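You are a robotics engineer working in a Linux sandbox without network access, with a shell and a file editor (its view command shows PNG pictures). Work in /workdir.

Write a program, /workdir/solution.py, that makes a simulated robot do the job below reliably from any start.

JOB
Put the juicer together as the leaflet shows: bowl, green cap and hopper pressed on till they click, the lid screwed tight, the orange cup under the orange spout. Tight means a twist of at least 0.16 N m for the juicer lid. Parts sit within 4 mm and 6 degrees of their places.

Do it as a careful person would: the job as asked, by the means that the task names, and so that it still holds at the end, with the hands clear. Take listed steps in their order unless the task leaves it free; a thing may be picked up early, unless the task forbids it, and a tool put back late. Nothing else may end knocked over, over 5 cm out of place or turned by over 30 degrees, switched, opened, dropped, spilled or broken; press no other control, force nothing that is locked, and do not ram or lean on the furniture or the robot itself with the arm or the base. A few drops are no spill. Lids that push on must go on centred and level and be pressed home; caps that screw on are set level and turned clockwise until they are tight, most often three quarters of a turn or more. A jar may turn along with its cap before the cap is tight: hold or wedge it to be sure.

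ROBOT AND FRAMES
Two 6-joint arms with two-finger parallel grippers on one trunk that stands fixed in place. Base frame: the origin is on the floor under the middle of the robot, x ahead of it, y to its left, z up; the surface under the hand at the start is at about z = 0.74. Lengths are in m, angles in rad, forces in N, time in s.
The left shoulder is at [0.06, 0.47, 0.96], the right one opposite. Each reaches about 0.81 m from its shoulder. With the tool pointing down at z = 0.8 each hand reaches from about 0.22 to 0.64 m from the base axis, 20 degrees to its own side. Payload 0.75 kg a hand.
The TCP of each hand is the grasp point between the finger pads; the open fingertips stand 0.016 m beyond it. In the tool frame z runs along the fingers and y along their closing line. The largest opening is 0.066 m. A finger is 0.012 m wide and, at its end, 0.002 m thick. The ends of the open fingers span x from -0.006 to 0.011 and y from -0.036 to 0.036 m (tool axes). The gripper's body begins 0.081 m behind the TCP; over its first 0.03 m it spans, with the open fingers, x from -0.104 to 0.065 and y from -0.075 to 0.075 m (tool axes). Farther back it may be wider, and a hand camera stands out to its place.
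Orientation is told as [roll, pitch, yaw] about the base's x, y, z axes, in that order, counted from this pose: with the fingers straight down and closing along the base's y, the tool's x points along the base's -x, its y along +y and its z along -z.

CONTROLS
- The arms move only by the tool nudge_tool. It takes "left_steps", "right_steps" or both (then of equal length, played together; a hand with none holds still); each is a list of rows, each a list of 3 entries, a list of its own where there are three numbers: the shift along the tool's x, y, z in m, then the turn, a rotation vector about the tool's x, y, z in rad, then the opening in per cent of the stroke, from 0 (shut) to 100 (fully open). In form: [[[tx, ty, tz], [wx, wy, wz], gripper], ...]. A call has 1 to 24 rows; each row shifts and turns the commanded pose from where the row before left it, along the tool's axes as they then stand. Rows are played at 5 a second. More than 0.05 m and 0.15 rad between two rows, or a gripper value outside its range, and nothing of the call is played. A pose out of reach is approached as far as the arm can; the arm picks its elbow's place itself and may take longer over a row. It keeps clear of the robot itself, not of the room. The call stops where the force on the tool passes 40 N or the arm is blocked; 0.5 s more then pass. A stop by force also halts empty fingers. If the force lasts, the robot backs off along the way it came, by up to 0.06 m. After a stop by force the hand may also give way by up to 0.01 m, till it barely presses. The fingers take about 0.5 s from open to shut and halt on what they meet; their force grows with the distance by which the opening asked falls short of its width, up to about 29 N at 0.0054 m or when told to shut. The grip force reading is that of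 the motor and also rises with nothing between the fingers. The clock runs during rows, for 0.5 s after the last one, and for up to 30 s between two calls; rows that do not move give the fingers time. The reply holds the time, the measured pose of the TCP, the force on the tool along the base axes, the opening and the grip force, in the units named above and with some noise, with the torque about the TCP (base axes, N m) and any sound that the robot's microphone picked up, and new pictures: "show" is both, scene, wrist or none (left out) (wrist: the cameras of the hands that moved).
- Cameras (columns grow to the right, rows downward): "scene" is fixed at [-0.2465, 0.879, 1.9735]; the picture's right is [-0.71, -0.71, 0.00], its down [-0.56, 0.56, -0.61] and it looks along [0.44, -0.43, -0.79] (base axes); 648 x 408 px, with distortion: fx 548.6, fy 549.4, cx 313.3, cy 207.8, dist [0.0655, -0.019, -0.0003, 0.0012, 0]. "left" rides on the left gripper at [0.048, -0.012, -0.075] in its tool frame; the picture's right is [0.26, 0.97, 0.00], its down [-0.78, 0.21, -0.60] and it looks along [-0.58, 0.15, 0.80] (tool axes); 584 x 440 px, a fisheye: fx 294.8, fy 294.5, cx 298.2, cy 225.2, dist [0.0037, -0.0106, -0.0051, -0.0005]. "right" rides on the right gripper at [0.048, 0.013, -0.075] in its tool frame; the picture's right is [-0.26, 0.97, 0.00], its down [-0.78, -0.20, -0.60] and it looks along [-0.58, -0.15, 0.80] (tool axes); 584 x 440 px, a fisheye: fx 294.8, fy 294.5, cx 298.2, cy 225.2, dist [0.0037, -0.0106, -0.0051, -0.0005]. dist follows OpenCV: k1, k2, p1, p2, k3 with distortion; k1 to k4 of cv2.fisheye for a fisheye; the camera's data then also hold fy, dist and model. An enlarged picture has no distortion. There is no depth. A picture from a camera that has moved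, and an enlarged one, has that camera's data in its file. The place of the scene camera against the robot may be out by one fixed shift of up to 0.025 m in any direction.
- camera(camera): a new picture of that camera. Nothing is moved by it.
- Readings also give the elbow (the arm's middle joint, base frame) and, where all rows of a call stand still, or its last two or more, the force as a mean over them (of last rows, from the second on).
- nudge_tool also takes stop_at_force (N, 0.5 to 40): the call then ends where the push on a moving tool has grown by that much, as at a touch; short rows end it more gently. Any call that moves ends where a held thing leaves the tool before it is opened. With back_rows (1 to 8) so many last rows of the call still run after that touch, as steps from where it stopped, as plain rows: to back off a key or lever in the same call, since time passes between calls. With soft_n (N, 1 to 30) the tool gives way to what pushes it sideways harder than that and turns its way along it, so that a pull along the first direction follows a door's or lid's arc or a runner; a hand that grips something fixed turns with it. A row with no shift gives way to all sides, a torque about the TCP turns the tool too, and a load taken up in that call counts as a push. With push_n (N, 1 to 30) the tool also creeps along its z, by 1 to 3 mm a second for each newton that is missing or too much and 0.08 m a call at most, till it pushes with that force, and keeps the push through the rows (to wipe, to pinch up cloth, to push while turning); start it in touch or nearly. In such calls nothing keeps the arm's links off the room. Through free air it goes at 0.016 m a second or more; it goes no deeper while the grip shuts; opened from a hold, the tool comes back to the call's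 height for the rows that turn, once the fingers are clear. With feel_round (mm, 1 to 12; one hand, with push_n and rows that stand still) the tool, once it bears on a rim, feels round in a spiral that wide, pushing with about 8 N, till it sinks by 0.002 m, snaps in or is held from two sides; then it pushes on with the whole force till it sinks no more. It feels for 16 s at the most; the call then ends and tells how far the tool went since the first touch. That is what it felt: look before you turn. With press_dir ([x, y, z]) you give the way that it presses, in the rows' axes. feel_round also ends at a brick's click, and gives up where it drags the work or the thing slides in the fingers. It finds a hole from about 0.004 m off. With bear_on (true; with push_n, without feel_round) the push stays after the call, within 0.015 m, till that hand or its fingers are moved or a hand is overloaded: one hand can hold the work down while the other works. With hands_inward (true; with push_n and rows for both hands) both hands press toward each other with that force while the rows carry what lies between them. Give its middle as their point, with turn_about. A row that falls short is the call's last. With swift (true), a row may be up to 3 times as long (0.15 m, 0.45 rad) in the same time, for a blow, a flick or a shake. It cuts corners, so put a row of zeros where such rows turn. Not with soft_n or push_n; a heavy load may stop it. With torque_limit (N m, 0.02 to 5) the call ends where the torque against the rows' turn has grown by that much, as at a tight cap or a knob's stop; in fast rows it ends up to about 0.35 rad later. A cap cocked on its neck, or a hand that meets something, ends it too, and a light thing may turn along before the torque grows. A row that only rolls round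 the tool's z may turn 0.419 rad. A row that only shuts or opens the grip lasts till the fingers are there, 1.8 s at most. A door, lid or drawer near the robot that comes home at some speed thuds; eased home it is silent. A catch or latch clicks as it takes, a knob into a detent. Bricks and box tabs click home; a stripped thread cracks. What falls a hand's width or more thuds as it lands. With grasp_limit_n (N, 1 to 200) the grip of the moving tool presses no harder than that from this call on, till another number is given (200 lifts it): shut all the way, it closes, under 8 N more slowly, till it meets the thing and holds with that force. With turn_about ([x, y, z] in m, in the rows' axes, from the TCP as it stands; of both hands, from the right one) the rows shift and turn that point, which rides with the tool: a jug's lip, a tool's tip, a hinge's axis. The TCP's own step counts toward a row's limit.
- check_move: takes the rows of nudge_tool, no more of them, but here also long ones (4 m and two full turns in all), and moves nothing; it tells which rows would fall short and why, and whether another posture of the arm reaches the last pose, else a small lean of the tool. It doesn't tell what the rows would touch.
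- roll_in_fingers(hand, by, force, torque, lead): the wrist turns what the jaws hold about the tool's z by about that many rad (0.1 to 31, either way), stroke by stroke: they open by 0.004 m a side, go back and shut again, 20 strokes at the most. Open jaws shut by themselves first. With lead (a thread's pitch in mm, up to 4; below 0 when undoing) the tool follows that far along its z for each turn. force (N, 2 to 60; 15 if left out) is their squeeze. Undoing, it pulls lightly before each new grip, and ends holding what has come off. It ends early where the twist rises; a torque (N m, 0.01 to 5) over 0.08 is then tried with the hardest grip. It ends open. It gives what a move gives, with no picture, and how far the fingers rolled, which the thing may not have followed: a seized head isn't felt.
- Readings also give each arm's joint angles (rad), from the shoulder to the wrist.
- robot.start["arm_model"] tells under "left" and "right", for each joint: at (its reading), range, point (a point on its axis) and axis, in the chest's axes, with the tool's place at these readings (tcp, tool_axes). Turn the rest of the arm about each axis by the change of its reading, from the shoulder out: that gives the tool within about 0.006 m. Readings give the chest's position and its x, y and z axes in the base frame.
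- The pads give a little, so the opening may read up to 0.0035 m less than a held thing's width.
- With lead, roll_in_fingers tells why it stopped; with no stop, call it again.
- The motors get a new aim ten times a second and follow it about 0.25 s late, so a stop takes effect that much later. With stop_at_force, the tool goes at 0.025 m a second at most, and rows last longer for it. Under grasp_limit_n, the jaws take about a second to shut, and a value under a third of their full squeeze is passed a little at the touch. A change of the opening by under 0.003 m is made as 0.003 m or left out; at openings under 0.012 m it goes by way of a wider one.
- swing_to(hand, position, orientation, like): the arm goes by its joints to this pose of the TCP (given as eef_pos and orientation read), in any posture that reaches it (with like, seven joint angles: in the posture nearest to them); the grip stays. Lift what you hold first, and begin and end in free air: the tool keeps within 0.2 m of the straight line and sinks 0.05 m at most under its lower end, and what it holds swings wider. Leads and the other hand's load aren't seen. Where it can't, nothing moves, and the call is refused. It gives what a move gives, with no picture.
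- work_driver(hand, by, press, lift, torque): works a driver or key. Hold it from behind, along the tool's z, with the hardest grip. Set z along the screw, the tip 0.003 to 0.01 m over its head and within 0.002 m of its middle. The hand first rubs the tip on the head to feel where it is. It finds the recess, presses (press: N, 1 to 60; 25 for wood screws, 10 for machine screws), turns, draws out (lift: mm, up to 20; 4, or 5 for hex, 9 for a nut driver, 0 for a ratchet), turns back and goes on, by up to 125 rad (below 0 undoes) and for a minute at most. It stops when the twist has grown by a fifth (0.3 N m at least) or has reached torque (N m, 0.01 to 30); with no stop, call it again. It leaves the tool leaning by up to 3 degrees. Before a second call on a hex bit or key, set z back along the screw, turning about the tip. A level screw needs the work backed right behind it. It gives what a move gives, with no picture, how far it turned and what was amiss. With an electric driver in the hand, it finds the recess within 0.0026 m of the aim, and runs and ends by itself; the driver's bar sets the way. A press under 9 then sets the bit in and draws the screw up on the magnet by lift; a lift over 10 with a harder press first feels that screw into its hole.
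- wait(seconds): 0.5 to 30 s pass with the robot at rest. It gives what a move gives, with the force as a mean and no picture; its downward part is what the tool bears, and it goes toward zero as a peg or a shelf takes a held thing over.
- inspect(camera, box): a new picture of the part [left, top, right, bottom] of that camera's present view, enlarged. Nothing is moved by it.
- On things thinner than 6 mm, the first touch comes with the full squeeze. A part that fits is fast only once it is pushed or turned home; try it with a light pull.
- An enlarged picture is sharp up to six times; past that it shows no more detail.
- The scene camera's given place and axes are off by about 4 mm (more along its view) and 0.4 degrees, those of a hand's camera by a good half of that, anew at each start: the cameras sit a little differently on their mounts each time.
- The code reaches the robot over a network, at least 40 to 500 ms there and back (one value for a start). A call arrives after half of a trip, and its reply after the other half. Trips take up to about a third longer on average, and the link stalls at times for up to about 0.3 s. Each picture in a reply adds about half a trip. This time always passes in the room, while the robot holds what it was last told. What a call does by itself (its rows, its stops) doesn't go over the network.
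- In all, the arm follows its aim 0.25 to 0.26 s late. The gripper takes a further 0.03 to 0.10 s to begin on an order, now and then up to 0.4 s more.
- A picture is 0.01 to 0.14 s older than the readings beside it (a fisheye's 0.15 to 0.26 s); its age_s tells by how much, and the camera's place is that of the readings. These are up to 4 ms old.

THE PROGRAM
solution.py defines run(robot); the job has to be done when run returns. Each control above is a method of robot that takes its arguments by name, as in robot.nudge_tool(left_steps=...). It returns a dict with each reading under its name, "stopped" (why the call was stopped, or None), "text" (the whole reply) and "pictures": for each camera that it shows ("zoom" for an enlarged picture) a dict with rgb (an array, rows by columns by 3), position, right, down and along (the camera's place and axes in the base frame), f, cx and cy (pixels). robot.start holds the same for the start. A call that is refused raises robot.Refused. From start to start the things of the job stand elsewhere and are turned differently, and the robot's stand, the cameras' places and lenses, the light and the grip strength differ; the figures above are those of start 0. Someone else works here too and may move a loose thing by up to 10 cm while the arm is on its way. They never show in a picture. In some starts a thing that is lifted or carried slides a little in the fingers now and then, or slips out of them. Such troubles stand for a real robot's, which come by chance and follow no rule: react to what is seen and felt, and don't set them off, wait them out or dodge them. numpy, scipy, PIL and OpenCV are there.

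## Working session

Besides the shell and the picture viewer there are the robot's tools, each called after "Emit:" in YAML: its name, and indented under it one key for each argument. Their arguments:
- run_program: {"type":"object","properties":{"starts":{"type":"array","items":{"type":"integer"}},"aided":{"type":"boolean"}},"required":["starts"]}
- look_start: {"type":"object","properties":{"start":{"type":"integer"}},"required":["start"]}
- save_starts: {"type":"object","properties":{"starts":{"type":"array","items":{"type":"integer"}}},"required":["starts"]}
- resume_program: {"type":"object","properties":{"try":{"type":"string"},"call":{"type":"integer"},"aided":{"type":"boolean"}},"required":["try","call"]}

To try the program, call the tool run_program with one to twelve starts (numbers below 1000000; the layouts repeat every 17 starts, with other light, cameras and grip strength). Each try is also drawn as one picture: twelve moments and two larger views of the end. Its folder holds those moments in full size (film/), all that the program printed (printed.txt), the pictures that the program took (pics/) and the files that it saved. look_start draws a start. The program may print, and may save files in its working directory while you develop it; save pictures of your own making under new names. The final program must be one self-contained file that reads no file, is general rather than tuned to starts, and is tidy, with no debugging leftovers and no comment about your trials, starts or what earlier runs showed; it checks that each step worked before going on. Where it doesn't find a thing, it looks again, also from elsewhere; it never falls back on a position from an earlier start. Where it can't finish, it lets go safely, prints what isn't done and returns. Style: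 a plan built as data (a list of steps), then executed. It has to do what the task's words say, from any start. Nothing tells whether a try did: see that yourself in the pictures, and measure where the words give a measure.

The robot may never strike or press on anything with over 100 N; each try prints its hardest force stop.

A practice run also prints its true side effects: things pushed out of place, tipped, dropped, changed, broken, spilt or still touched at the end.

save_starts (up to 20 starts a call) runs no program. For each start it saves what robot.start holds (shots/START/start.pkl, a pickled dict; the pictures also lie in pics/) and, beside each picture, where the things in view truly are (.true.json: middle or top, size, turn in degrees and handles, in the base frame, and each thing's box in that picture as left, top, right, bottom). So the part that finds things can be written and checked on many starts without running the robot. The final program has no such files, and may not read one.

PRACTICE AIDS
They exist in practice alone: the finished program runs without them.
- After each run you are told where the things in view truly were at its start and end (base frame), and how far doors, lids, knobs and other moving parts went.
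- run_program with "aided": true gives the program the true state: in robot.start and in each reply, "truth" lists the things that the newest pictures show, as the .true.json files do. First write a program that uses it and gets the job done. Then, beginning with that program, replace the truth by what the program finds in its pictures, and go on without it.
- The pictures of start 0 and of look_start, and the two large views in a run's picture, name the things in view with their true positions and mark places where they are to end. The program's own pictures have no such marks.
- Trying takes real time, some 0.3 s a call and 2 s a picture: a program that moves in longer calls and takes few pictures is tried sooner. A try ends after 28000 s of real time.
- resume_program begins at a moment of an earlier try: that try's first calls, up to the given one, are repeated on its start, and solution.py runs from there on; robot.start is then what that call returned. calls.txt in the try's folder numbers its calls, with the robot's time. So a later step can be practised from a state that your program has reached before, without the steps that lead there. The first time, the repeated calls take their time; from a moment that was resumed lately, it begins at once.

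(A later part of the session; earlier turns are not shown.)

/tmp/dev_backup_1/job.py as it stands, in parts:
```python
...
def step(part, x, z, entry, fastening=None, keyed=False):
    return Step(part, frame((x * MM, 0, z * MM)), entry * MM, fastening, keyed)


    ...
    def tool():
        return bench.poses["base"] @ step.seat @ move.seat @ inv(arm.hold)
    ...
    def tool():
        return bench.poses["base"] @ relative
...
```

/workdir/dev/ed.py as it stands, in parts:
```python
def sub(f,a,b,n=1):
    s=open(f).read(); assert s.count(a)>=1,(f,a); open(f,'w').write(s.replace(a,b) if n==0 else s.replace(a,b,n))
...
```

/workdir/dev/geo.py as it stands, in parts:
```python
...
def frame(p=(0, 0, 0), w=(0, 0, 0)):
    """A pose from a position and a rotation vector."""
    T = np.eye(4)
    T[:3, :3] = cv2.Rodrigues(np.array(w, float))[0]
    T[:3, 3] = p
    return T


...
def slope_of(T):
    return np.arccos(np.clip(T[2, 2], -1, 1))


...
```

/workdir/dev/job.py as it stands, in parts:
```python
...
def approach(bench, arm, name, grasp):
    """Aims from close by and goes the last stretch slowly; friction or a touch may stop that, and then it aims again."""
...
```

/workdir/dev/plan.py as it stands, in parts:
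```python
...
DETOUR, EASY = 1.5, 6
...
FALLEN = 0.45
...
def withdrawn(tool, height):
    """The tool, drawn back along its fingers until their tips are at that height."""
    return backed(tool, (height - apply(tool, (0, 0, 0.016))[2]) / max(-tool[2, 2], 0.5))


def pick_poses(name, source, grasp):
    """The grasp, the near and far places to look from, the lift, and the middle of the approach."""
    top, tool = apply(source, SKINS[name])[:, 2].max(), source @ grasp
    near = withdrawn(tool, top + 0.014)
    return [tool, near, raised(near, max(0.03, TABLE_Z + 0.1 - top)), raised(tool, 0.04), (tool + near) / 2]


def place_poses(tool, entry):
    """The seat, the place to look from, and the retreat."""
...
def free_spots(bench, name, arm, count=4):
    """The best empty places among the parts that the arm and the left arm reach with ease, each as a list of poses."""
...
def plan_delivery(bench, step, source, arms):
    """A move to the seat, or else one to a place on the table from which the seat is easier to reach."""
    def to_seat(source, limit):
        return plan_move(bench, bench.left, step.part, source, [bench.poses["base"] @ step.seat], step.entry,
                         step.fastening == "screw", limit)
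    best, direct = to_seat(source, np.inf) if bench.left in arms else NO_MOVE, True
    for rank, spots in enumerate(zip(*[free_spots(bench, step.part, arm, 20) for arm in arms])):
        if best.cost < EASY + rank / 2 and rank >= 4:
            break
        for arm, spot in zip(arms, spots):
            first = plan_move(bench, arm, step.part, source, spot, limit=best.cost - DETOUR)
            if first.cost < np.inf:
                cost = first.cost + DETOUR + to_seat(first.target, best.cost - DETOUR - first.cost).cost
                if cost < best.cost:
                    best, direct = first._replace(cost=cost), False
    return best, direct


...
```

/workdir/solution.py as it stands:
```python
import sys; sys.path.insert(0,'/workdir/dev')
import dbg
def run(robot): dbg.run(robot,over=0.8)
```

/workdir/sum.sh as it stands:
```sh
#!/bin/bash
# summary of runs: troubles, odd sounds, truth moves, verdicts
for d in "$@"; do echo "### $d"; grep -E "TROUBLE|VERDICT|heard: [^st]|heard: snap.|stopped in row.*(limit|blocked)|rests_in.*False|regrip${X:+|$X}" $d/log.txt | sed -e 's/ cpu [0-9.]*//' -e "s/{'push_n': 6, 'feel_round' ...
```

```bash
cd /workdir/dev; cat ed.py; python - <<'E'
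from ed import *
sub('plan.py','''    near = withdrawn(tool, top + 0.014)
    return [tool''','''    near = withdrawn(tool, top + 0.014)
    if slope_of(source) < FALLEN:
        steepest = tool[:3, ::2][:, :2] @ tool[2, ::2][:2]
        near = frame(steepest / steepest[2] * (near[2, 3] - tool[2, 3])) @ tool
    return [tool''')
sub('plan.py','tool[:3, ::2][:, :2] @ tool[2, ::2][:2]','tool[:3, [0, 2]] @ tool[2, [0, 2]]')
sub('plan.py','''"""The grasp, the near and far places to look from, the lift, and the middle of the approach."""''','''"""The grasp, the near and far places to look from, the lift, and the middle of the approach.

    The fingers come to a fallen part lengthwise, and to a standing one as steeply as their pads allow."""''')
sub('plan.py','''    for rank, spots in enumerate(zip(*[free_spots(bench, step.part, arm, 20) for arm in arms])):
        if best.cost < EASY + rank / 2 and rank >= 4:
            break
        for arm, spot in zip(arms, spots):
''','''    for rank, spots in enumerate(zip_longest(*[free_spots(bench, step.part, arm, 20) for arm in arms])):
        if best.cost < EASY + rank / 2 and rank >= 4:
            break
        for arm, spot in zip(arms, spots):
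''')
E
grep -n "^from\|^import" geo.py head.txt; (OMP_NUM_THREADS=1 timeout 560 python t_plan.py 0 > /tmp/p0.txt 2>&1 &) ; sleep 1; cat /tmp/p0.txt
```

```text
def sub(f,a,b,n=1):
    s=open(f).read(); assert s.count(a)>=1,(f,a); open(f,'w').write(s.replace(a,b) if n==0 else s.replace(a,b,n))
def cut(f,a,b,new):
    """replace from marker a up to (not incl.) marker b; b None = end of file"""
    s=open(f).read(); i=s.index(a); j=len(s) if b is None else s.index(b,i+len(a)); open(f,'w').write(s[:i]+new+s[j:])
geo.py:1:from collections import namedtuple
geo.py:2:from contextlib import suppress
geo.py:3:from functools import cached_property
geo.py:5:import cv2
geo.py:6:import numpy as np
geo.py:7:from scipy.spatial import ConvexHull, cKDTree
geo.py:8:from scipy.spatial.transform import Rotation
Traceback (most recent call last):
  File "/workdir/dev/t_plan.py", line 43, in <module>
    b,what=make(k,v); t=time.time(); print(k,v,what,sim(b),f'{time.time()-t:.0f}s',flush=True)
                                                    ~~~^^^
  File "/workdir/dev/t_plan.py", line 27, in sim
    m,direct=plan_route(b,st,None); t=np.degrees(np.arctan2(-m.grasp[2,0],-m.grasp[2,2]))
             ~~~~~~~~~~^^^^^^^^^^^
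  File "/workdir/dev/plan.py", line 199, in plan_route
    move, direct = (NO_MOVE, False) if askew else plan_delivery(bench, step, source, arms)
                                                  ~~~~~~~~~~~~~^^^^^^^^^^^^^^^^^^^^^^^^^^^
  File "/workdir/dev/plan.py", line 169, in plan_delivery
    for rank, spots in enumerate(zip_longest(*[free_spots(bench, step.part, arm, 20) for arm in arms])):
                                 ^^^^^^^^^^^
NameError: name 'zip_longest' is not defined
```

```bash
cd /workdir/dev; python - <<'E'
from ed import *
sub('geo.py','from functools import cached_property\n','from functools import cached_property\nfrom itertools import zip_longest\n')
E
(OMP_NUM_THREADS=1 timeout 570 python t_plan.py 1 > /tmp/p1.txt 2>&1 &) ; OMP_NUM_THREADS=1 timeout 570 python t_plan.py 0 > /tmp/p0.txt 2>&1; cat /tmp/p0.txt /tmp/p1.txt
```

```text
0 0  ju:L12 pu:L12 bo:L ca:R(5.8)L12(2.5) wi:L-12(3.4) st:L-24(4.9) au:L12 li:L ho:R(5.3)L(2.3) pu:RL12 22s
1 0  ju:L12 pu:RL bo:L ca:R(5.9)L(2.1) wi:L-12(3.0) st:L(3.4) au:L24 li:L ho:R(4.2)L pu:L12 17s
2 0  ju:R(2.0)L12 pu:RL bo:L ca:L(4.6) wi:L(2.3) st:R(4.8)L(3.2) au:RL12 li:L ho:R(6.5)L12(3.7) pu:L12 23s
3 0  ju:L24 pu:L-12 bo:L ca:L(2.1) wi:L(2.3) st:L(3.2) au:L li:L ho:R(4.2)L pu:L 15s
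4 0  ju:L pu:L12 bo:L ca:R(5.6)L(2.1) wi:L(2.3) st:L-24(5.2) au:L li:L ho:R(4.4)L pu:L12 16s
5 0  ju:L pu:R12L bo:L ca:L(2.2) wi:L-12(2.9) st:L(3.8) au:L12 li:L ho:R(4.5)L pu:R12L 15s
6 0  ju:L-12 pu:RL bo:L ca:R(6.2)L(2.6) wi:L(2.5) st:L(3.3) au:L li:L ho:R(6.4)L12(3.1) pu:L24 24s
7 0  ju:L12 pu:RL bo:L ca:L12(2.7) wi:L(2.5) st:L24(4.7) au:L24(2.1) li:L ho:R(5.8)L-24(3.0) pu:L12 20s
8 0  ju:L pu:L12 bo:L ca:L36(8.6) wi:L(2.3) st:L(3.2) au:RL li:L ho:L(2.2) pu:L12 10s
9 0  ju:RL12 pu:RL12 bo:L ca:L(2.1) wi:L(2.5) st:R12(5.3)L(3.2) au:L12 li:L ho:R(4.6)L pu:L36(2.3) 19s
10 0  ju:RL pu:RL bo:L ca:R(5.4)L(2.0) wi:L(2.3) st:R(5.0)L(3.2) au:L24 li:L ho:R(5.1)L(2.3) pu:L12 25s
11 0  ju:L12 pu:RL bo:L ca:L-24(3.7) wi:L-12(3.5) st:L-12(4.3) au:L li:L ho:R(4.2)L pu:L 17s
12 0  ju:RL pu:RL bo:L ca:R(5.8)L(2.1) wi:L(2.3) st:L(3.4) au:R12(2.2)L li:L ho:R(4.5)L pu:RL 21s
13 0  ju:L pu:L24 bo:L ca:L12(3.1) wi:L(2.3) st:L(3.5) au:L li:L ho:R(4.5)L pu:L 14s
14 0  ju:RL pu:RL bo:L ca:L wi:L(2.3) st:L(3.2) au:L li:L ho:R(4.1)L pu:L36(2.3) 14s
15 0  ju:R(2.1)L12 pu:R(2.2)L12 bo:L ca:R(8.6)L24(4.9) wi:L(2.3) st:R(5.1)L(3.4) au:L12 li:L ho:R(6.1)L(3.1) pu:RL12 35s
16 0  ju:L24 pu:RL bo:L ca:L12(2.8) wi:L(2.3) st:R(4.9)L(3.2) au:L li:L ho:R(6.1)L(3.3) pu:L12 27s
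0 1 base->[495. 149.] ju:L24 pu:L12 bo:L ca:R(6.6)L24(3.3) wi:L-12(3.5) st:R-12(5.7)L(3.2) au:L12 li:L ho:R(5.7)L(2.8) pu:R(2.5)L24 28s
1 1 pusher->[400. 111.] ju:L12 pu:RL bo:L ca:L-36(5.3) wi:L-12(3.0) st:L(3.4) au:L24 li:L ho:R(4.9)L pu:L 15s
2 1 base->[402.  34.] ju:R(3.6)L24 pu:RL bo:L ca:L-24(3.3) wi:L(2.3) st:R(5.0)L(3.4) au:RL12 li:FAIL ho:R(7.1)L12(4.3) pu:L24 26s
3 1 base->[376. 358.] ju:L24 pu:L bo:L ca:L(2.1) wi:L(2.3) st:L(3.2) au:L li:L ho:R(4.2)L pu:L 15s
4 1 cap->[ 501. -206.] ju:L pu:L12 bo:L ca:R(5.6)L(2.1) wi:L(2.3) st:L-24(5.2) au:L li:L ho:R(4.4)L pu:L12 15s
5 1 pusher->[372. -95.] ju:L pu:RL bo:L ca:L(2.2) wi:L-12(2.9) st:L(3.8) au:L12 li:L ho:R(5.3)L pu:L24 14s
6 1 base->[466. 194.] ju:L12 pu:RL12 bo:L ca:R(6.2)L(2.6) wi:L(2.5) st:L-12(3.8) au:L li:L ho:R(4.6)L pu:L24 22s
7 1 pusher->[322. 115.] ju:L12 pu:RL bo:L ca:L12(2.7) wi:L(2.5) st:L24(4.7) au:L24(2.1) li:L ho:R(5.9)L12(3.1) pu:L12 20s
8 1 auger->[ 524. -199.] ju:L pu:L12 bo:L ca:L36(8.6) wi:L(2.3) st:L(3.2) au:RL li:L ho:L(2.2) pu:L12 10s
9 1 auger->[372. -62.] ju:R12L12 pu:R12L bo:L ca:L(2.1) wi:L(2.5) st:R12(5.3)L(3.2) au:L12 li:L ho:R(4.6)L pu:L36(2.3) 20s
10 1 wiper->[505. 762.] ju:RL pu:RL bo:L ca:R(5.4)L(2.0) wi:L(2.3) st:R(5.0)L(3.2) au:L24 li:L ho:R(5.1)L(2.3) pu:L12 25s
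11 1 wiper->[716. 792.] ju:L12 pu:RL bo:L ca:L-24(3.7) wi:FAIL st:L-12(4.3) au:L li:L ho:R(4.2)L pu:L 17s
12 1 hopper->[ 548. -265.] ju:RL pu:RL bo:L ca:R(5.8)L(2.1) wi:L(2.3) st:L(3.4) au:R12(2.2)L li:L ho:R(4.5)L pu:RL 21s
13 1 pulp cup->[397. -42.] ju:L pu:L12 bo:L ca:L12(3.1) wi:L(2.3) st:L(3.5) au:L li:L ho:R(5.3)L(2.5) pu:L 15s
14 1 base->[391. 259.] ju:RL pu:RL bo:L ca:L-12(2.3) wi:L(2.3) st:L(3.2) au:L li:L ho:R(4.1)L pu:L36(2.3) 15s
15 1 base->[395. 137.] ju:R12L12 pu:R12(2.1)L12 bo:L ca:R(7.8)L(3.2) wi:L(2.3) st:R(4.9)L(3.2) au:L12 li:L ho:R(8.2)L(5.3) pu:RL12 31s
```

```bash
cd /workdir/dev; cp stub.txt ../solution.py; cat stub.txt; cat ../r.sh
```

```text
import sys; sys.path.insert(0,'/workdir/dev')
import dbg
def run(robot): dbg.run(robot)
#!/bin/bash
cd /workdir/runs; W=${W:-170} ../sum.sh $1_* | uniq -c | cut -c7- | sed 's/^1 //' | grep -v "rests_in"; grep -h "rests_in.*False" $1_*/log.txt | sed -E 's/.*REL ([a-z ]+) est.*/\1/' | sort | uniq -c | tr '\n' ' '; echo; date
```

Emit:
run_program:
  starts: [93,117,94,99,92,85]
  aided: true

```text
start 93: the program ran to its end; ended at 620 s after 440 calls; force stops 0; side effects: none; picture: runs/059_start93/film.png
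truly, at the start (base frame, m): juicer base middle [0.501, 0.302, 0.802], turned -87.0 degrees; juice cup middle [0.251, 0.063, 0.779], turned -79.0 degrees; pulp cup middle [0.272, -0.089, 0.779], turned 153.0 degrees; wiper frame middle [0.431, 0.851, 0.775], turned -163.0 degrees; juicer strainer middle [0.306, 0.198, 0.782], turned -65.0 degrees; juicer auger middle [0.49, -0.174, 0.787], turned 53.0 degrees; food pusher middle [0.355, 0.014, 0.786], turned 65.0 degrees; juicer bowl middle [0.304, 0.637, 0.77], turned -93.0 degrees; drip stop cap middle [0.646, 0.101, 0.751], turned 43.0 degrees; juicer lid middle [0.549, 0.597, 0.792], turned 96.0 degrees; juicer hopper middle [0.589, -0.043, 0.758], turned -58.0 degrees; juicer leaflet middle [0.741, 0.356, 0.873], turned -92.0 degrees
truly, at the end (base frame, m): juicer base middle [0.501, 0.301, 0.802], turned -87.0 degrees; juice cup middle [0.509, 0.183, 0.791], turned -136.0 degrees; pulp cup middle [0.496, 0.419, 0.791], turned 64.0 degrees; wiper frame middle [0.5, 0.302, 0.875], turned 129.0 degrees; juicer strainer middle [0.501, 0.301, 0.883], turned -50.0 degrees; juicer auger middle [0.501, 0.301, 0.891], turned 130.0 degrees; food pusher middle [0.503, 0.301, 0.995], turned 97.0 degrees; juicer bowl middle [0.513, 0.299, 0.865], turned -88.0 degrees; drip stop cap middle [0.505, 0.21, 0.874], turned 103.0 degrees; juicer lid middle [0.501, 0.301, 0.938], turned 33.0 degrees; juicer hopper middle [0.501, 0.301, 0.997], turned -39.0 degrees
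The juicer is put together.

start 117: the program ran to its end; ended at 924 s after 569 calls; force stops 0; side effects: none; picture: runs/059_start117/film.png
truly, at the start (base frame, m): juicer base middle [0.348, 0.106, 0.802], turned 2.0 degrees; juice cup middle [0.43, -0.099, 0.779], turned 155.0 degrees; pulp cup middle [0.265, -0.261, 0.779], turned -49.0 degrees; wiper frame middle [0.529, 0.566, 0.775], turned -33.0 degrees; juicer strainer middle [0.616, -0.155, 0.782], turned -22.0 degrees; juicer auger middle [0.328, -0.052, 0.787], turned 178.0 degrees; food pusher middle [0.42, -0.215, 0.786], turned 121.0 degrees; juicer bowl middle [0.276, 0.425, 0.77], turned -105.0 degrees; drip stop cap middle [0.338, -0.155, 0.751], turned -127.0 degrees; juicer lid middle [0.494, 0.352, 0.792], turned 151.0 degrees; juicer hopper middle [0.509, -0.339, 0.758], turned 164.0 degrees; juicer leaflet middle [0.704, 0.139, 0.873], turned -90.0 degrees
truly, at the end (base frame, m): juicer base middle [0.348, 0.106, 0.802], turned 2.0 degrees; juice cup middle [0.467, 0.11, 0.791], turned -144.0 degrees; pulp cup middle [0.229, 0.1, 0.791], turned -99.0 degrees; wiper frame middle [0.348, 0.106, 0.875], turned -103.0 degrees; juicer strainer middle [0.349, 0.105, 0.883], turned -167.0 degrees; juicer auger middle [0.349, 0.105, 0.891], turned -179.0 degrees; food pusher middle [0.349, 0.105, 0.995], turned 161.0 degrees; juicer bowl middle [0.35, 0.118, 0.865], turned 3.0 degrees; drip stop cap middle [0.44, 0.11, 0.874], turned -178.0 degrees; juicer lid middle [0.348, 0.106, 0.938], turned 94.0 degrees; juicer hopper middle [0.348, 0.106, 0.997], turned 141.0 degrees
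The juicer is put together.

start 94: the program ran to its end; ended at 776 s after 487 calls; force stops 0; side effects: none; picture: runs/059_start94/film.png
truly, at the start (base frame, m): juicer base middle [0.482, 0.207, 0.802], turned -88.0 degrees; juice cup middle [0.429, -0.141, 0.779], turned -24.0 degrees; pulp cup middle [0.318, -0.237, 0.779], turned 12.0 degrees; wiper frame middle [0.655, 0.616, 0.775], turned -83.0 degrees; juicer strainer middle [0.597, -0.077, 0.782], turned 6.0 degrees; juicer auger middle [0.396, -0.028, 0.787], turned 140.0 degrees; food pusher middle [0.499, -0.044, 0.786], turned -80.0 degrees; juicer bowl middle [0.363, 0.567, 0.77], turned -86.0 degrees; drip stop cap middle [0.318, 0.058, 0.751], turned -9.0 degrees; juicer lid middle [0.547, 0.459, 0.792], turned -98.0 degrees; juicer hopper middle [0.636, -0.238, 0.758], turned -165.0 degrees
truly, at the end (base frame, m): juicer base middle [0.482, 0.207, 0.802], turned -88.0 degrees; juice cup middle [0.485, 0.088, 0.791], turned -50.0 degrees; pulp cup middle [0.479, 0.325, 0.791], turned 17.0 degrees; wiper frame middle [0.48, 0.207, 0.875], turned -52.0 degrees; juicer strainer middle [0.482, 0.208, 0.883], turned 23.0 degrees; juicer auger middle [0.482, 0.206, 0.891], turned 171.0 degrees; food pusher middle [0.48, 0.207, 0.995], turned -63.0 degrees; juicer bowl middle [0.494, 0.204, 0.865], turned -88.0 degrees; drip stop cap middle [0.484, 0.115, 0.874], turned -37.0 degrees; juicer lid middle [0.482, 0.207, 0.938], turned -155.0 degrees; juicer hopper middle [0.482, 0.207, 0.997], turned -65.0 degrees
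The juicer is put together.

start 99: the program ran to its end; ended at 776 s after 451 calls; force stops 0; side effects: none; picture: runs/059_start99/film.png
truly, at the start (base frame, m): juicer base middle [0.43, 0.301, 0.802], turned 14.0 degrees; juice cup middle [0.393, -0.265, 0.779], turned 136.0 degrees; pulp cup middle [0.312, -0.165, 0.779], turned -69.0 degrees; wiper frame middle [0.408, 0.757, 0.775], turned -172.0 degrees; juicer strainer middle [0.472, 0.093, 0.782], turned 132.0 degrees; juicer auger middle [0.279, -0.047, 0.787], turned -25.0 degrees; food pusher middle [0.511, -0.036, 0.786], turned -96.0 degrees; juicer bowl middle [0.305, 0.552, 0.77], turned -98.0 degrees; drip stop cap middle [0.321, 0.134, 0.751], turned 157.0 degrees; juicer lid middle [0.624, 0.569, 0.792], turned -86.0 degrees; juicer hopper middle [0.543, -0.218, 0.758], turned 78.0 degrees
truly, at the end (base frame, m): juicer base middle [0.43, 0.301, 0.802], turned 14.0 degrees; juice cup middle [0.545, 0.329, 0.791], turned 149.0 degrees; pulp cup middle [0.316, 0.271, 0.791], turned 18.0 degrees; wiper frame middle [0.428, 0.301, 0.875], turned 128.0 degrees; juicer strainer middle [0.429, 0.299, 0.883], turned 164.0 degrees; juicer auger middle [0.428, 0.3, 0.891], turned 18.0 degrees; food pusher middle [0.43, 0.299, 0.995], turned -66.0 degrees; juicer bowl middle [0.43, 0.313, 0.865], turned 14.0 degrees; drip stop cap middle [0.519, 0.323, 0.874], turned -128.0 degrees; juicer lid middle [0.43, 0.301, 0.938], turned -17.0 degrees; juicer hopper middle [0.43, 0.301, 0.997], turned -162.0 degrees
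The juicer is put together.

start 92: the program ran to its end; ended at 699 s after 487 calls; force stops 0; side effects: none; picture: runs/059_start92/film.png
truly, at the start (base frame, m): juicer base middle [0.447, 0.2, 0.802], turned -90.0 degrees; juice cup middle [0.308, -0.043, 0.779], turned -32.0 degrees; pulp cup middle [0.314, -0.181, 0.779], turned 107.0 degrees; wiper frame middle [0.669, 0.512, 0.775], turned -91.0 degrees; juicer strainer middle [0.446, -0.098, 0.782], turned -179.0 degrees; juicer auger middle [0.577, 0.115, 0.787], turned 82.0 degrees; food pusher middle [0.32, 0.15, 0.786], turned -113.0 degrees; juicer bowl middle [0.284, 0.493, 0.77], turned -90.0 degrees; drip stop cap middle [0.389, -0.003, 0.751], turned -92.0 degrees; juicer lid middle [0.494, 0.449, 0.792], turned -87.0 degrees; juicer hopper middle [0.453, -0.314, 0.758], turned 1.0 degrees
truly, at the end (base frame, m): juicer base middle [0.447, 0.2, 0.802], turned -90.0 degrees; juice cup middle [0.448, 0.081, 0.791], turned -47.0 degrees; pulp cup middle [0.448, 0.317, 0.791], turned 121.0 degrees; wiper frame middle [0.447, 0.201, 0.875], turned 147.0 degrees; juicer strainer middle [0.448, 0.201, 0.883], turned -180.0 degrees; juicer auger middle [0.447, 0.2, 0.891], turned 6.0 degrees; food pusher middle [0.447, 0.2, 0.995], turned -116.0 degrees; juicer bowl middle [0.459, 0.197, 0.865], turned -90.0 degrees; drip stop cap middle [0.447, 0.108, 0.874], turned 175.0 degrees; juicer lid middle [0.447, 0.2, 0.938], turned -149.0 degrees; juicer hopper middle [0.447, 0.2, 0.997], turned 3.0 degrees; white bake box lid flap middle [0.407, -0.943, 0.741], turned to 0.0 degrees (shut 90.0, open 0.0); white bake box left lid wing middle [0.311, -1.041, 0.741],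 turned to 0.0 degrees (shut 90.0, open 0.0); white bake box lid middle [0.407, -1.044, 0.741], turned to 0.0 degrees (shut 90.0, open 0.0); white bake box back wall middle [0.407, -1.15, 0.741], turned to -0.0 degrees (shut 90.0, open 0.0); white bake box right back ear middle [0.513, -1.151, 0.741], turned to 0.0 degrees (shut 90.0, open 0.0)
truly, parts that move: white bake box lid flap turns from 90 (shut) to 0 (open) degrees: 0 at the start, 0 to 0 on the way, 0 at the end; white bake box left lid wing turns from 90 (shut) to 0 (open) degrees: 0 at the start, 0 to 0 on the way, 0 at the end; white bake box lid turns from 90 (shut) to 0 (open) degrees: 0 at the start, 0 to 0 on the way, 0 at the end; white bake box right lid wing turns from 90 (shut) to 0 (open) degrees: 0 at the start, 0 to 0 on the way, 0 at the end; white bake box left back ear turns from 90 (shut) to 0 (open) degrees: 0 at the start, 0 to 0 on the way, 0 at the end; white bake box back wall turns from 90 (shut) to 0 (open) degrees: -0 at the start, -0 to -0 on the way, -0 at the end; white bake box right back ear turns from 90 (shut) to 0 (open) degrees: 0 at the start, 0 to 0 on the way, 0 at the end
The juicer is put together.

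start 85: the program ran to its end; ended at 2228 s after 1608 calls; force stops 0; side effects: none; picture: runs/059_start85/film.png
truly, at the start (base frame, m): juicer base middle [0.459, 0.206, 0.802], turned -2.0 degrees; juice cup middle [0.324, 0.031, 0.779], turned 159.0 degrees; pulp cup middle [0.317, -0.076, 0.779], turned -30.0 degrees; wiper frame middle [0.658, 0.704, 0.775], turned -154.0 degrees; juicer strainer middle [0.559, -0.015, 0.782], turned -88.0 degrees; juicer auger middle [0.449, 0.015, 0.787], turned -95.0 degrees; food pusher middle [0.343, -0.195, 0.786], turned -55.0 degrees; juicer bowl middle [0.375, 0.602, 0.77], turned -76.0 degrees; drip stop cap middle [0.458, -0.198, 0.751], turned -151.0 degrees; juicer lid middle [0.598, 0.482, 0.792], turned 166.0 degrees; juicer hopper middle [0.58, -0.209, 0.758], turned -85.0 degrees
truly, at the end (base frame, m): juicer base middle [0.452, 0.214, 0.802], turned 1.0 degrees; juice cup middle [0.571, 0.217, 0.791], turned -154.0 degrees; pulp cup middle [0.335, 0.211, 0.791], turned 31.0 degrees; wiper frame middle [0.658, 0.704, 0.775], turned -154.0 degrees; juicer strainer middle [0.559, -0.015, 0.782], turned -88.0 degrees; juicer auger middle [0.449, 0.015, 0.787], turned -95.0 degrees; food pusher middle [0.343, -0.195, 0.786], turned -55.0 degrees; juicer bowl middle [0.454, 0.226, 0.865], turned 2.0 degrees; drip stop cap middle [0.522, 0.219, 0.874], turned -91.0 degrees; juicer lid middle [0.598, 0.482, 0.792], turned 166.0 degrees; juicer hopper middle [0.58, -0.209, 0.758], turned -85.0 degrees
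cap: the cap did not click
cap: the cap sits badly
cap: the cap is not where it was
cap: no arm can bring the cap to its place
cap: no arm can bring the cap to its place
cap: no arm can bring the cap to its place
cap: no arm can bring the cap to its place
cap: no arm can bring the cap to its place
cap: no arm can bring the cap to its place
cap: no arm can bring the cap to its place
Not done (too many troubles): cap, wiper, strainer, auger, lid, hopper, pusher
```

```bash
cd /workdir/runs; ../r.sh 059 | cut -c1-190 | tail -40; grep -n "== cap" 059_start85/log.txt | head -20; awk '/== cap/{f=1} f' 059_start85/log.txt | head -70 | cut -c1-220
```

```text
### 059_start117
VERDICT OK [] snaps 3 t 923.8 
### 059_start85
!! cap the cap did not click
!! cap the cap sits badly
!! cap the cap is not where it was
      7 !! cap no arm can bring the cap to its place
VERDICT FAIL ['cap [-22.    3.4  -4. ] tilt 90', 'wiper [ 206.   490.  -100.3] tilt 0', 'strainer [ 107.  -229.  -100.3] tilt 0', 'auger [  -3. -199. -104.] tilt 0', 'lid
### 059_start92
VERDICT OK [] snaps 3 t 699.0 
### 059_start93
VERDICT OK [] snaps 3 t 620.2 
### 059_start94
VERDICT OK [] snaps 3 t 775.9 
### 059_start99
VERDICT OK [] snaps 3 t 775.3 
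      3 cap 
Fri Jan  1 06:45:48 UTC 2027
123:== cap call 128 t=199.9
133:== cap call 141 t=230.2
139:== cap call 149 t=250.3
147:== cap call 163 t=279.5
171:== cap call 192 t=330.7
186:== cap call 207 t=353.9
204:== cap call 223 t=377.8
209:== cap call 225 t=383.0
442:== cap call 449 t=657.9
445:== cap call 449 t=657.9
699:== cap call 694 t=966.4
702:== cap call 694 t=966.4
933:== cap call 917 t=1242.8
936:== cap call 917 t=1242.8
1157:== cap call 1130 t=1522.2
1160:== cap call 1130 t=1522.2
1358:== cap call 1322 t=1756.3
1361:== cap call 1322 t=1756.3
1484:== cap call 1441 t=1953.4
1487:== cap call 1441 t=1953.4
== cap call 128 t=199.9
  plan_route [128 t=199.9] cpu 3.8 right cost 5.75 direct False tilt 0 target [320. -20. 740.] 0
   [131] calibrate tips 0.60 n=323 d=[0.2 1.3 1.9] [ 0.  -0.   0.1]
   [132] sight cap 0.81 n=195 d=[ 9.  -9.6  1.6] [-4.4 -2.   0. ]
   [133] review strainer 0.87 n=505 d=[ 0.1 -0.2 -3.5] [ 0.1  0.  -0. ]
   [133] review hopper 0.84 n=417 d=[-0.3 -0.1 -4.4] [ 0.1  0.  -0. ]
   [133] review pusher 0.83 n=248 d=[ 0.   2.2 -0.6] [ 0.1 -0.   0. ]
   [135] sight cap 0.86 n=191 d=[-0.2  1.2  0.5] [ 0.2  0.1 -0.2]
   [141] check_hold cap 0.77 n=164 d=[ 1.3 -0.9 -1.6] [ 0.4  0.2 -0.1]
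  pick [141 t=230.2] cpu 1.7 w 0.0211 f 7.5
== cap call 141 t=230.2
  plan_route [141 t=230.2] cpu 1.9 right cost 4.92 direct False tilt 1 target [320. -20. 740.] 0
   [143] check_hold cap 0.79 n=170 d=[ 0.1 -0.  -0.1] [-0.  -0.1 -0. ]
   [144] review base 0.67 n=2097 d=[ 0.6 -0.5 -0.3] [ 0. -0.  0.]
   [144] review auger 0.67 n=138 d=[ 1.1 -4.6 -1.9] [ 0. -0. -0.]
  lower [147 t=246.7] cpu 0.0 {} F [-3.3 -5.1  8. ] w 0.0211
== cap call 149 t=250.3
  plan_route [149 t=250.3] cpu 1.9 left cost 2.38 direct True tilt 0 target [550.9 199.7 863. ] 0
   [152] sight cap 0.86 n=195 d=[-2.6 -4.   0.9] [-0.5  0.1 -0. ]
   [153] review base 0.67 n=2096 d=[ 0.6 -0.6 -0.3] [ 0. -0.  0.]
   [153] review auger 0.70 n=138 d=[ 1.1 -4.7 -2. ] [ 0. -0. -0.]
   [155] sight cap 0.82 n=186 d=[-0.1 -0.3 -0.1] [ 0.1 -0.  -0. ]
   [163] check_hold cap 0.81 n=167 d=[ 1.   0.2 -1.5] [-0.1  0.1  0.1]
  pick [163 t=279.5] cpu 1.3 w 0.0211 f 6.6
== cap call 163 t=279.5
  plan_route [163 t=279.5] cpu 0.1 left cost 1.42 direct True tilt 1 target [550.9 199.7 863. ] 0
  vantage [163 t=279.5] cpu 0.0 0.39 shift [0. 0.]
   [165] check_hold cap 0.82 n=170 d=[-0.   0.2  0.1] [ 0.3  0.1 -0. ]
   [166] sight base 0.74 n=1668 d=[-3.4  4.3 -1. ] [0.1 0.2 0. ]
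   [169] check_hold cap 0.81 n=170 d=[0.1 0.1 0.1] [ 0.1 -0.1  0. ]
   [170] sight base 0.76 n=1701 d=[ 0.2 -0.5 -0.1] [-0.1  0.1  0. ]
  offer [179 t=300.0] cpu 1.4 REL cap est [-0.3  0.1 24.3] true [-0.9  0.  24. ] tilt 0
  lower [180 t=303.7] cpu 0.0 {} F [ 0.2 -0.6  6.9] w 0.0216
   [181] check_hold cap 0.88 n=177 d=[0.5 1.8 1.8] [ 9.  -2.9  0. ]
  rests_in [181 t=303.7] cpu 0.0 False 9.3 REL cap est [-0.8  0.3  3.4] true [1.1 0.  0. ] tilt 9
   [182 t=315.0] {'push_n': 6, 'feel_round': 4} the left tool went since the first touch: [-0.0012, 0.0008, -0.0013] | stopped in row 6 (left hand): it sank and bears again, or is held from two sides; the commanded pose 
  lower [182 t=315.0] cpu 0.0 {'feel_round': 4} F [-8.6  3.5 -1.3] w 0.0213
   [183] check_hold cap 0.85 n=182 d=[-0.3 -1.1  3. ] [-9.3  2.6 -0. ]
  rests_in [183 t=315.0] cpu 0.0 True 1.1 REL cap est [-0.6  0.8  4.8] true [-0.9  1.   4. ] tilt 1
    push 8 z 879.3 F [ 1.8 -0.8 14.3] q5 -0.47 Tz 0.02
    push 12 z 879.3 F [ 0.1 -1.6 12.5] q5 -0.47 Tz 0.03
    push 16 z 879.2 F [-3.7  2.1 18.8] q5 -0.47 Tz 0.04
    push 20 z 879.2 F [-7.1  3.4 22.7] q5 -0.47 Tz 0.03
    push 24 z 879.1 F [-9.3  5.3 25. ] q5 -0.47 Tz 0.08
   [192] sight base 0.72 n=1717 d=[-0.3  0.2  0.4] [-0.1  0.   0. ]
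   [192] look_on_juicer cap 0.76 n=116 d=[0.1 0.4 2.5] [-0.3  0.1 -0. ]
  look_on_juicer [192 t=330.7] cpu 0.6 {} [ 0. -2.  0.] tilt 0/0
  rests_in [192 t=330.7] cpu 0.0 True 0.3 REL cap est [-0.5  0.   2.5] true [-0.9  0.   2. ] tilt 0
== cap call 192 t=330.7
   [194] sight base 0.74 n=1526 d=[-0.9  0.4  1. ] [ 0.   0.2 -0.2]
    push 8 z 902.9 F [ 3.3 -2.1 12. ] q5 0.07 Tz 0.0
    push 15 z 902.9 F [ 1.2  0.3 17.2] q5 0.07 Tz 0.0
    push 21 z 903.2 F [-2.6  1.7 20.7] q5 0.07 Tz 0.01
    push 26 z 903.5 F [-2.9  1.  25.7] q5 0.07 Tz 0.04
    push 30 z 903.4 F [-2.2  0.9 26.4] q5 0.07 Tz -0.01
    push 30 z 901.7 F [ 5.3 -3.7 22.4] q5 0.07 Tz -0.05
  press [206 t=353.9] cpu 0.5 cap snaps 1
   [207] sight base 0.73 n=1484 d=[-0.1 -0.2 -0.7] [-0.  -0.   0.1]
   [207] look_on_juicer cap 0.88 n=43 d=[-0.3 -0.5  1.4] [ 0.2  0.4 -0. ]
  look_on_juicer [207 t=353.9] cpu 0.5 {} [ 0. -2. -1.] tilt 0/0
  rests_in [207 t=353.9] cpu 0.0 True 0.4 REL cap est [ 0.5 -0.2  1.4] true [0.1 0.  2. ] tilt 0
!! TROUBLE cap the cap did not click
  recover [207 t=353.9] cpu 0.0 
== cap call 207 t=353.9
   [209] sight base 0.72 n=1536 d=[ 0.  -0.2  0.6] [-0.  0.  0.]
    push 8 z 903.4 F [ 1.3 -1.7 12.4] q5 0.07 Tz -0.01
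    push 15 z 903.4 F [ 0.5 -0.4 16.7] q5 0.07 Tz -0.01
    push 21 z 904.0 F [-0.3 -0.1 18.7] q5 0.07 Tz 0.02
    push 26 z 903.5 F [ 0.4 -0.7 26.1] q5 0.07 Tz 0.03
    push 30 z 903.3 F [ 0.7 -1.  28.5] q5 0.07 Tz -0.01
```

View /workdir/runs/059_start85/film.png

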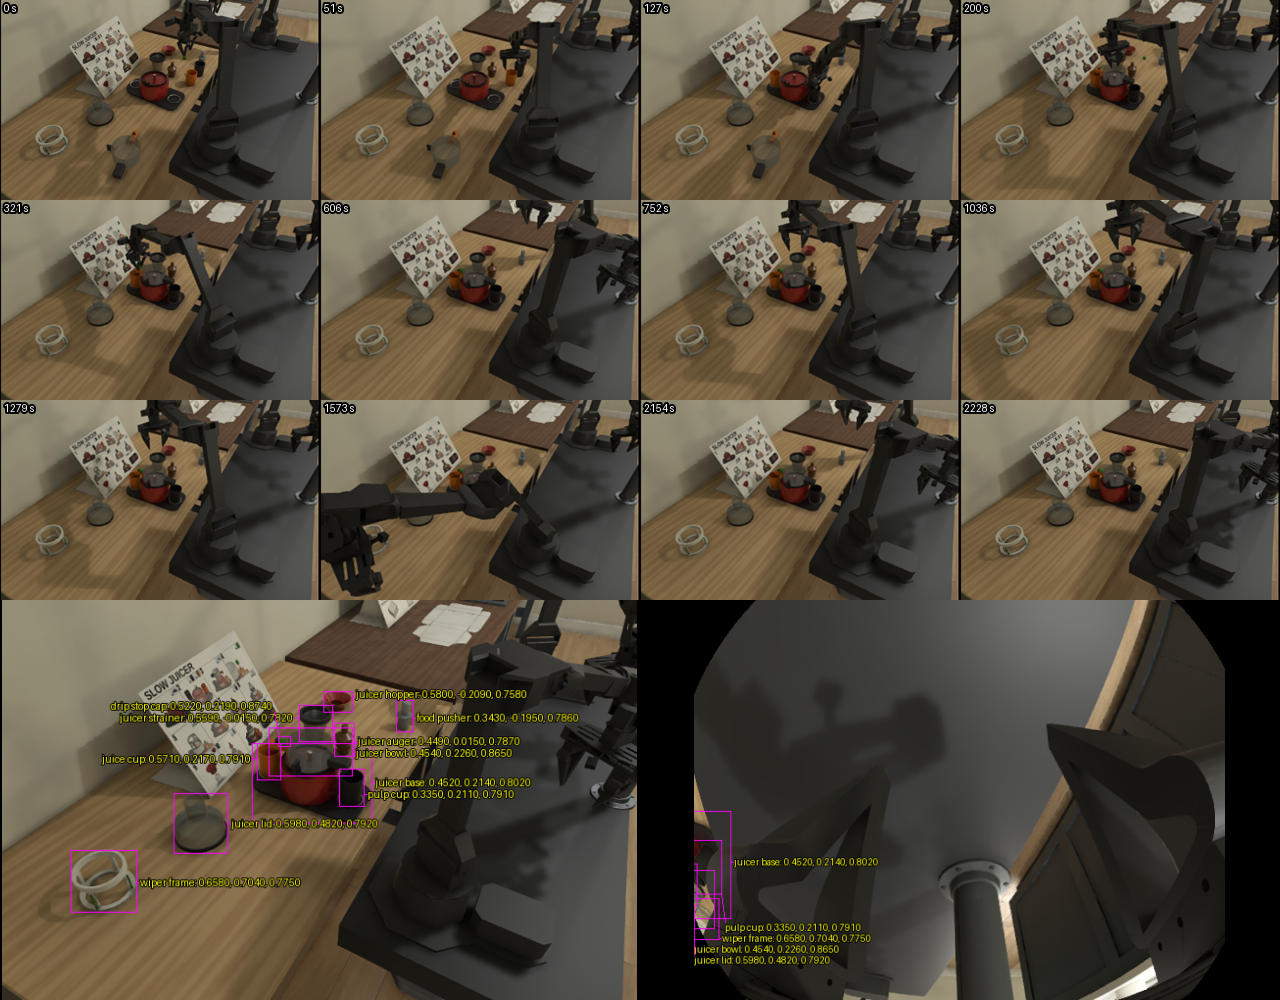

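```bash
cd /workdir/runs; sed -n 196,212p 059_start85/log.txt | cut -c1-220; grep -n "push\|cap \[" 059_start85/log.txt | sed -n 1,14p | cut -c1-150; sed -n 178,226p 059_start85/calls.txt | cut -c1-200; ls 059_start85/o | awk -F_ '$1>=170 && $1<=226' | tr '\n' ' '
```

```text
   [223] sight base 0.65 n=1481 d=[-7.2  9.4 -1.3] [0.2 0.1 3.6]
   [223] look_on_juicer cap 0.43 n=86 d=[-0.2 -3.5  2. ] [0.4 0.1 0. ]
   [223] look_on_juicer cap 0.37 n=113 d=[ 9.2 19.1  8.8] [-8.9 -1.3 -0.2]
   [223] look_on_juicer cap 0.41 n=111 d=[ 6.1 19.5 -2.4] [-8.3  7.8  0.1]
  look_on_juicer [223 t=377.8] cpu 1.1 {} [29. -7.  2.] tilt 0/90
  rests_in [223 t=377.8] cpu 0.0 False 0.5 REL cap est [3.4 0.7 2. ] true [-22.    3.7  -4. ] tilt 90
!! TROUBLE cap the cap sits badly
  recover [223 t=377.8] cpu 0.0 
== cap call 223 t=377.8
  plan_route [223 t=377.8] cpu 1.4 left cost 2.41 direct True tilt 0 target [547.  211.2 863. ] 0
   [225] sight cap 0.45 n=195 d=[-16.6  -0.4   4.9] [-7.8  3.6  0. ]
!! TROUBLE cap the cap is not where it was
  recover [225 t=383.0] cpu 0.0 
== cap call 225 t=383.0
   [228] seek cap 0.32 n=57 d=[-6.5  3.7 -1.4] [ 0.  0. -0.]
  seek [228 t=389.6] cpu 0.4 cap False merit 0.00 score 0.00 share 0.00
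   [229] seek cap 0.32 n=97 d=[ 6.1 19.3 -8.9] [-3.7 -5.2 -0.9]
22:   [15] seek pusher 0.76 n=282 d=[ 1.5  8.8 -1.1] [0.1 0.  0. ]
23:   [16] seek pusher 0.69 n=281 d=[-12.3  33.5  -4.9] [ 0.2  0.  -0. ]
24:  seek [16 t=8.9] cpu 0.6 pusher False merit 0.42 score 0.76 share 1.00
33:  scan [22 t=8.9] cpu 14.3 missing [] base [6, 4] -1d bowl [11, 3] -0d lid [9, 0] wipe [11, 0] stra [7, 0] hopp [5, 0] juic [5, 4] auge [4, 6] cap 
40:  anchor [26 t=38.7] cpu 1.7 base [0, -2] -1d bowl [5, -3] -0d lid [3, -7] wipe [5, -7] stra [1, -6] hopp [-1, -6] juic [-1, -3] auge [-2, 0] cap [
41:  scan [27 t=38.7] cpu 0.1 missing [] base [0, -2] -1d bowl [5, -3] -0d lid [3, -7] wipe [5, -7] stra [1, -6] hopp [-1, -6] juic [-1, -3] auge [-2,
117:    push 8 z 856.3 F [-2.6  1.2 17.1] q5 -0.03 Tz 0.02
118:    push 15 z 856.3 F [-1.9  2.3 15.9] q5 -0.03 Tz -0.03
119:   [126 t=196.5] {'push_n': 21} heard: snap
120:    push 21 z 855.1 F [-7.7  5.  25.1] q5 -0.03 Tz 0.03
129:   [133] review pusher 0.83 n=248 d=[ 0.   2.2 -0.6] [ 0.1 -0.   0. ]
158:   [182 t=315.0] {'push_n': 6, 'feel_round': 4} the left tool went since the first touch: [-0.0012, 0.0008, -0.0013] | stopped in row 6 (left hand
162:    push 8 z 879.3 F [ 1.8 -0.8 14.3] q5 -0.47 Tz 0.02
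163:    push 12 z 879.3 F [ 0.1 -1.6 12.5] q5 -0.47 Tz 0.03
178 298.9 s nudge_tool
179 300.0 s nudge_tool
180 303.7 s nudge_tool
181 304.1 s inspect
182 315.0 s nudge_tool
183 315.4 s inspect
184 317.0 s nudge_tool
185 319.3 s nudge_tool
186 321.0 s nudge_tool
187 322.7 s nudge_tool
188 324.4 s nudge_tool
189 326.1 s nudge_tool
190 328.4 s nudge_tool
191 330.7 s nudge_tool
192 331.1 s inspect
193 333.9 s nudge_tool
194 334.3 s inspect
195 336.4 s nudge_tool
196 337.6 s nudge_tool
197 338.9 s nudge_tool
198 340.2 s nudge_tool
199 342.5 s nudge_tool
200 344.2 s nudge_tool
201 345.9 s nudge_tool
202 347.5 s nudge_tool
203 349.2 s nudge_tool
204 350.9 s nudge_tool
205 352.2 s nudge_tool
206 353.9 s nudge_tool
207 354.3 s inspect
208 356.3 s nudge_tool
209 356.6 s inspect
210 358.5 s nudge_tool
211 359.8 s nudge_tool
212 361.1 s nudge_tool
213 362.3 s nudge_tool
214 363.7 s nudge_tool
215 365.9 s nudge_tool
216 367.6 s nudge_tool
217 369.4 s nudge_tool
218 371.1 s nudge_tool
219 372.8 s nudge_tool
220 374.5 s nudge_tool
221 376.2 s nudge_tool
222 377.8 s nudge_tool
223 378.2 s inspect
224 383.0 s nudge_tool
225 383.3 s inspect
226 389.6 s nudge_tool
170_sight_base.jpg 181_check_hold_cap.jpg 183_check_hold_cap.jpg 192_look_on_juicer_cap2.jpg 192_sight_base.jpg 194_sight_base.jpg 207_look_on_juicer_cap2.jpg 207_sight_base.jpg 209_sight_base.jpg 223_look_on_juicer_cap2.jpg 223_look_on_juicer_cap2.pkl 223_look_on_juicer_cap3.jpg 223_look_on_juicer_cap3.pkl 223_look_on_juicer_cap4.jpg 223_look_on_juicer_cap4.pkl 223_sight_base.jpg 225_sight_cap.jpg 
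```

```bash
cd /workdir/runs; echo "cap: all clicks so far (last push force before the click)"; for d in 0[3-5]*_start*; do [ -f $d/log.txt ] && awk -v d=$d '/== cap/{f=1} /== wiper/{if(f){print d, "n=" n, "last", p, "fr=" fr, "tr=" tr; exit}} f&&/^    push/{n++; p=$2} f&&/feel_round/{fr=1} f&&/TROUBLE/{tr++}' $d/log.txt; done | awk '{k=$2" "$3" "$4" "$5; c[k]++; s[k]=s[k]" "$1} END{for(k in c) print c[k],k,(c[k]<4?s[k]:"")}' | sort -k2
```

```text
cap: all clicks so far (last push force before the click)
1 n= last fr= tr=11  058_start83
5 n=2 last 12 fr= 
6 n=3 last 16 fr= 
5 n=3 last 16 fr=1 
14 n=4 last 20 fr= 
6 n=4 last 20 fr=1 
5 n=5 last 24 fr= 
1 n=5 last 24 fr=1  051_start68
1 n=6 last 8 fr=  049_start57
2 n=6 last 8 fr=1  031_start6 051_start73
1 n=7 last 15 fr=  037_start16
3 n=7 last 15 fr=1  035_start10 046_start52 050_start67
1 n=8 last 21 fr=  031_start0
3 n=8 last 21 fr=1  046_start56 050_start66 056_start78
1 n=9 last 20 fr=1  041_start32
```

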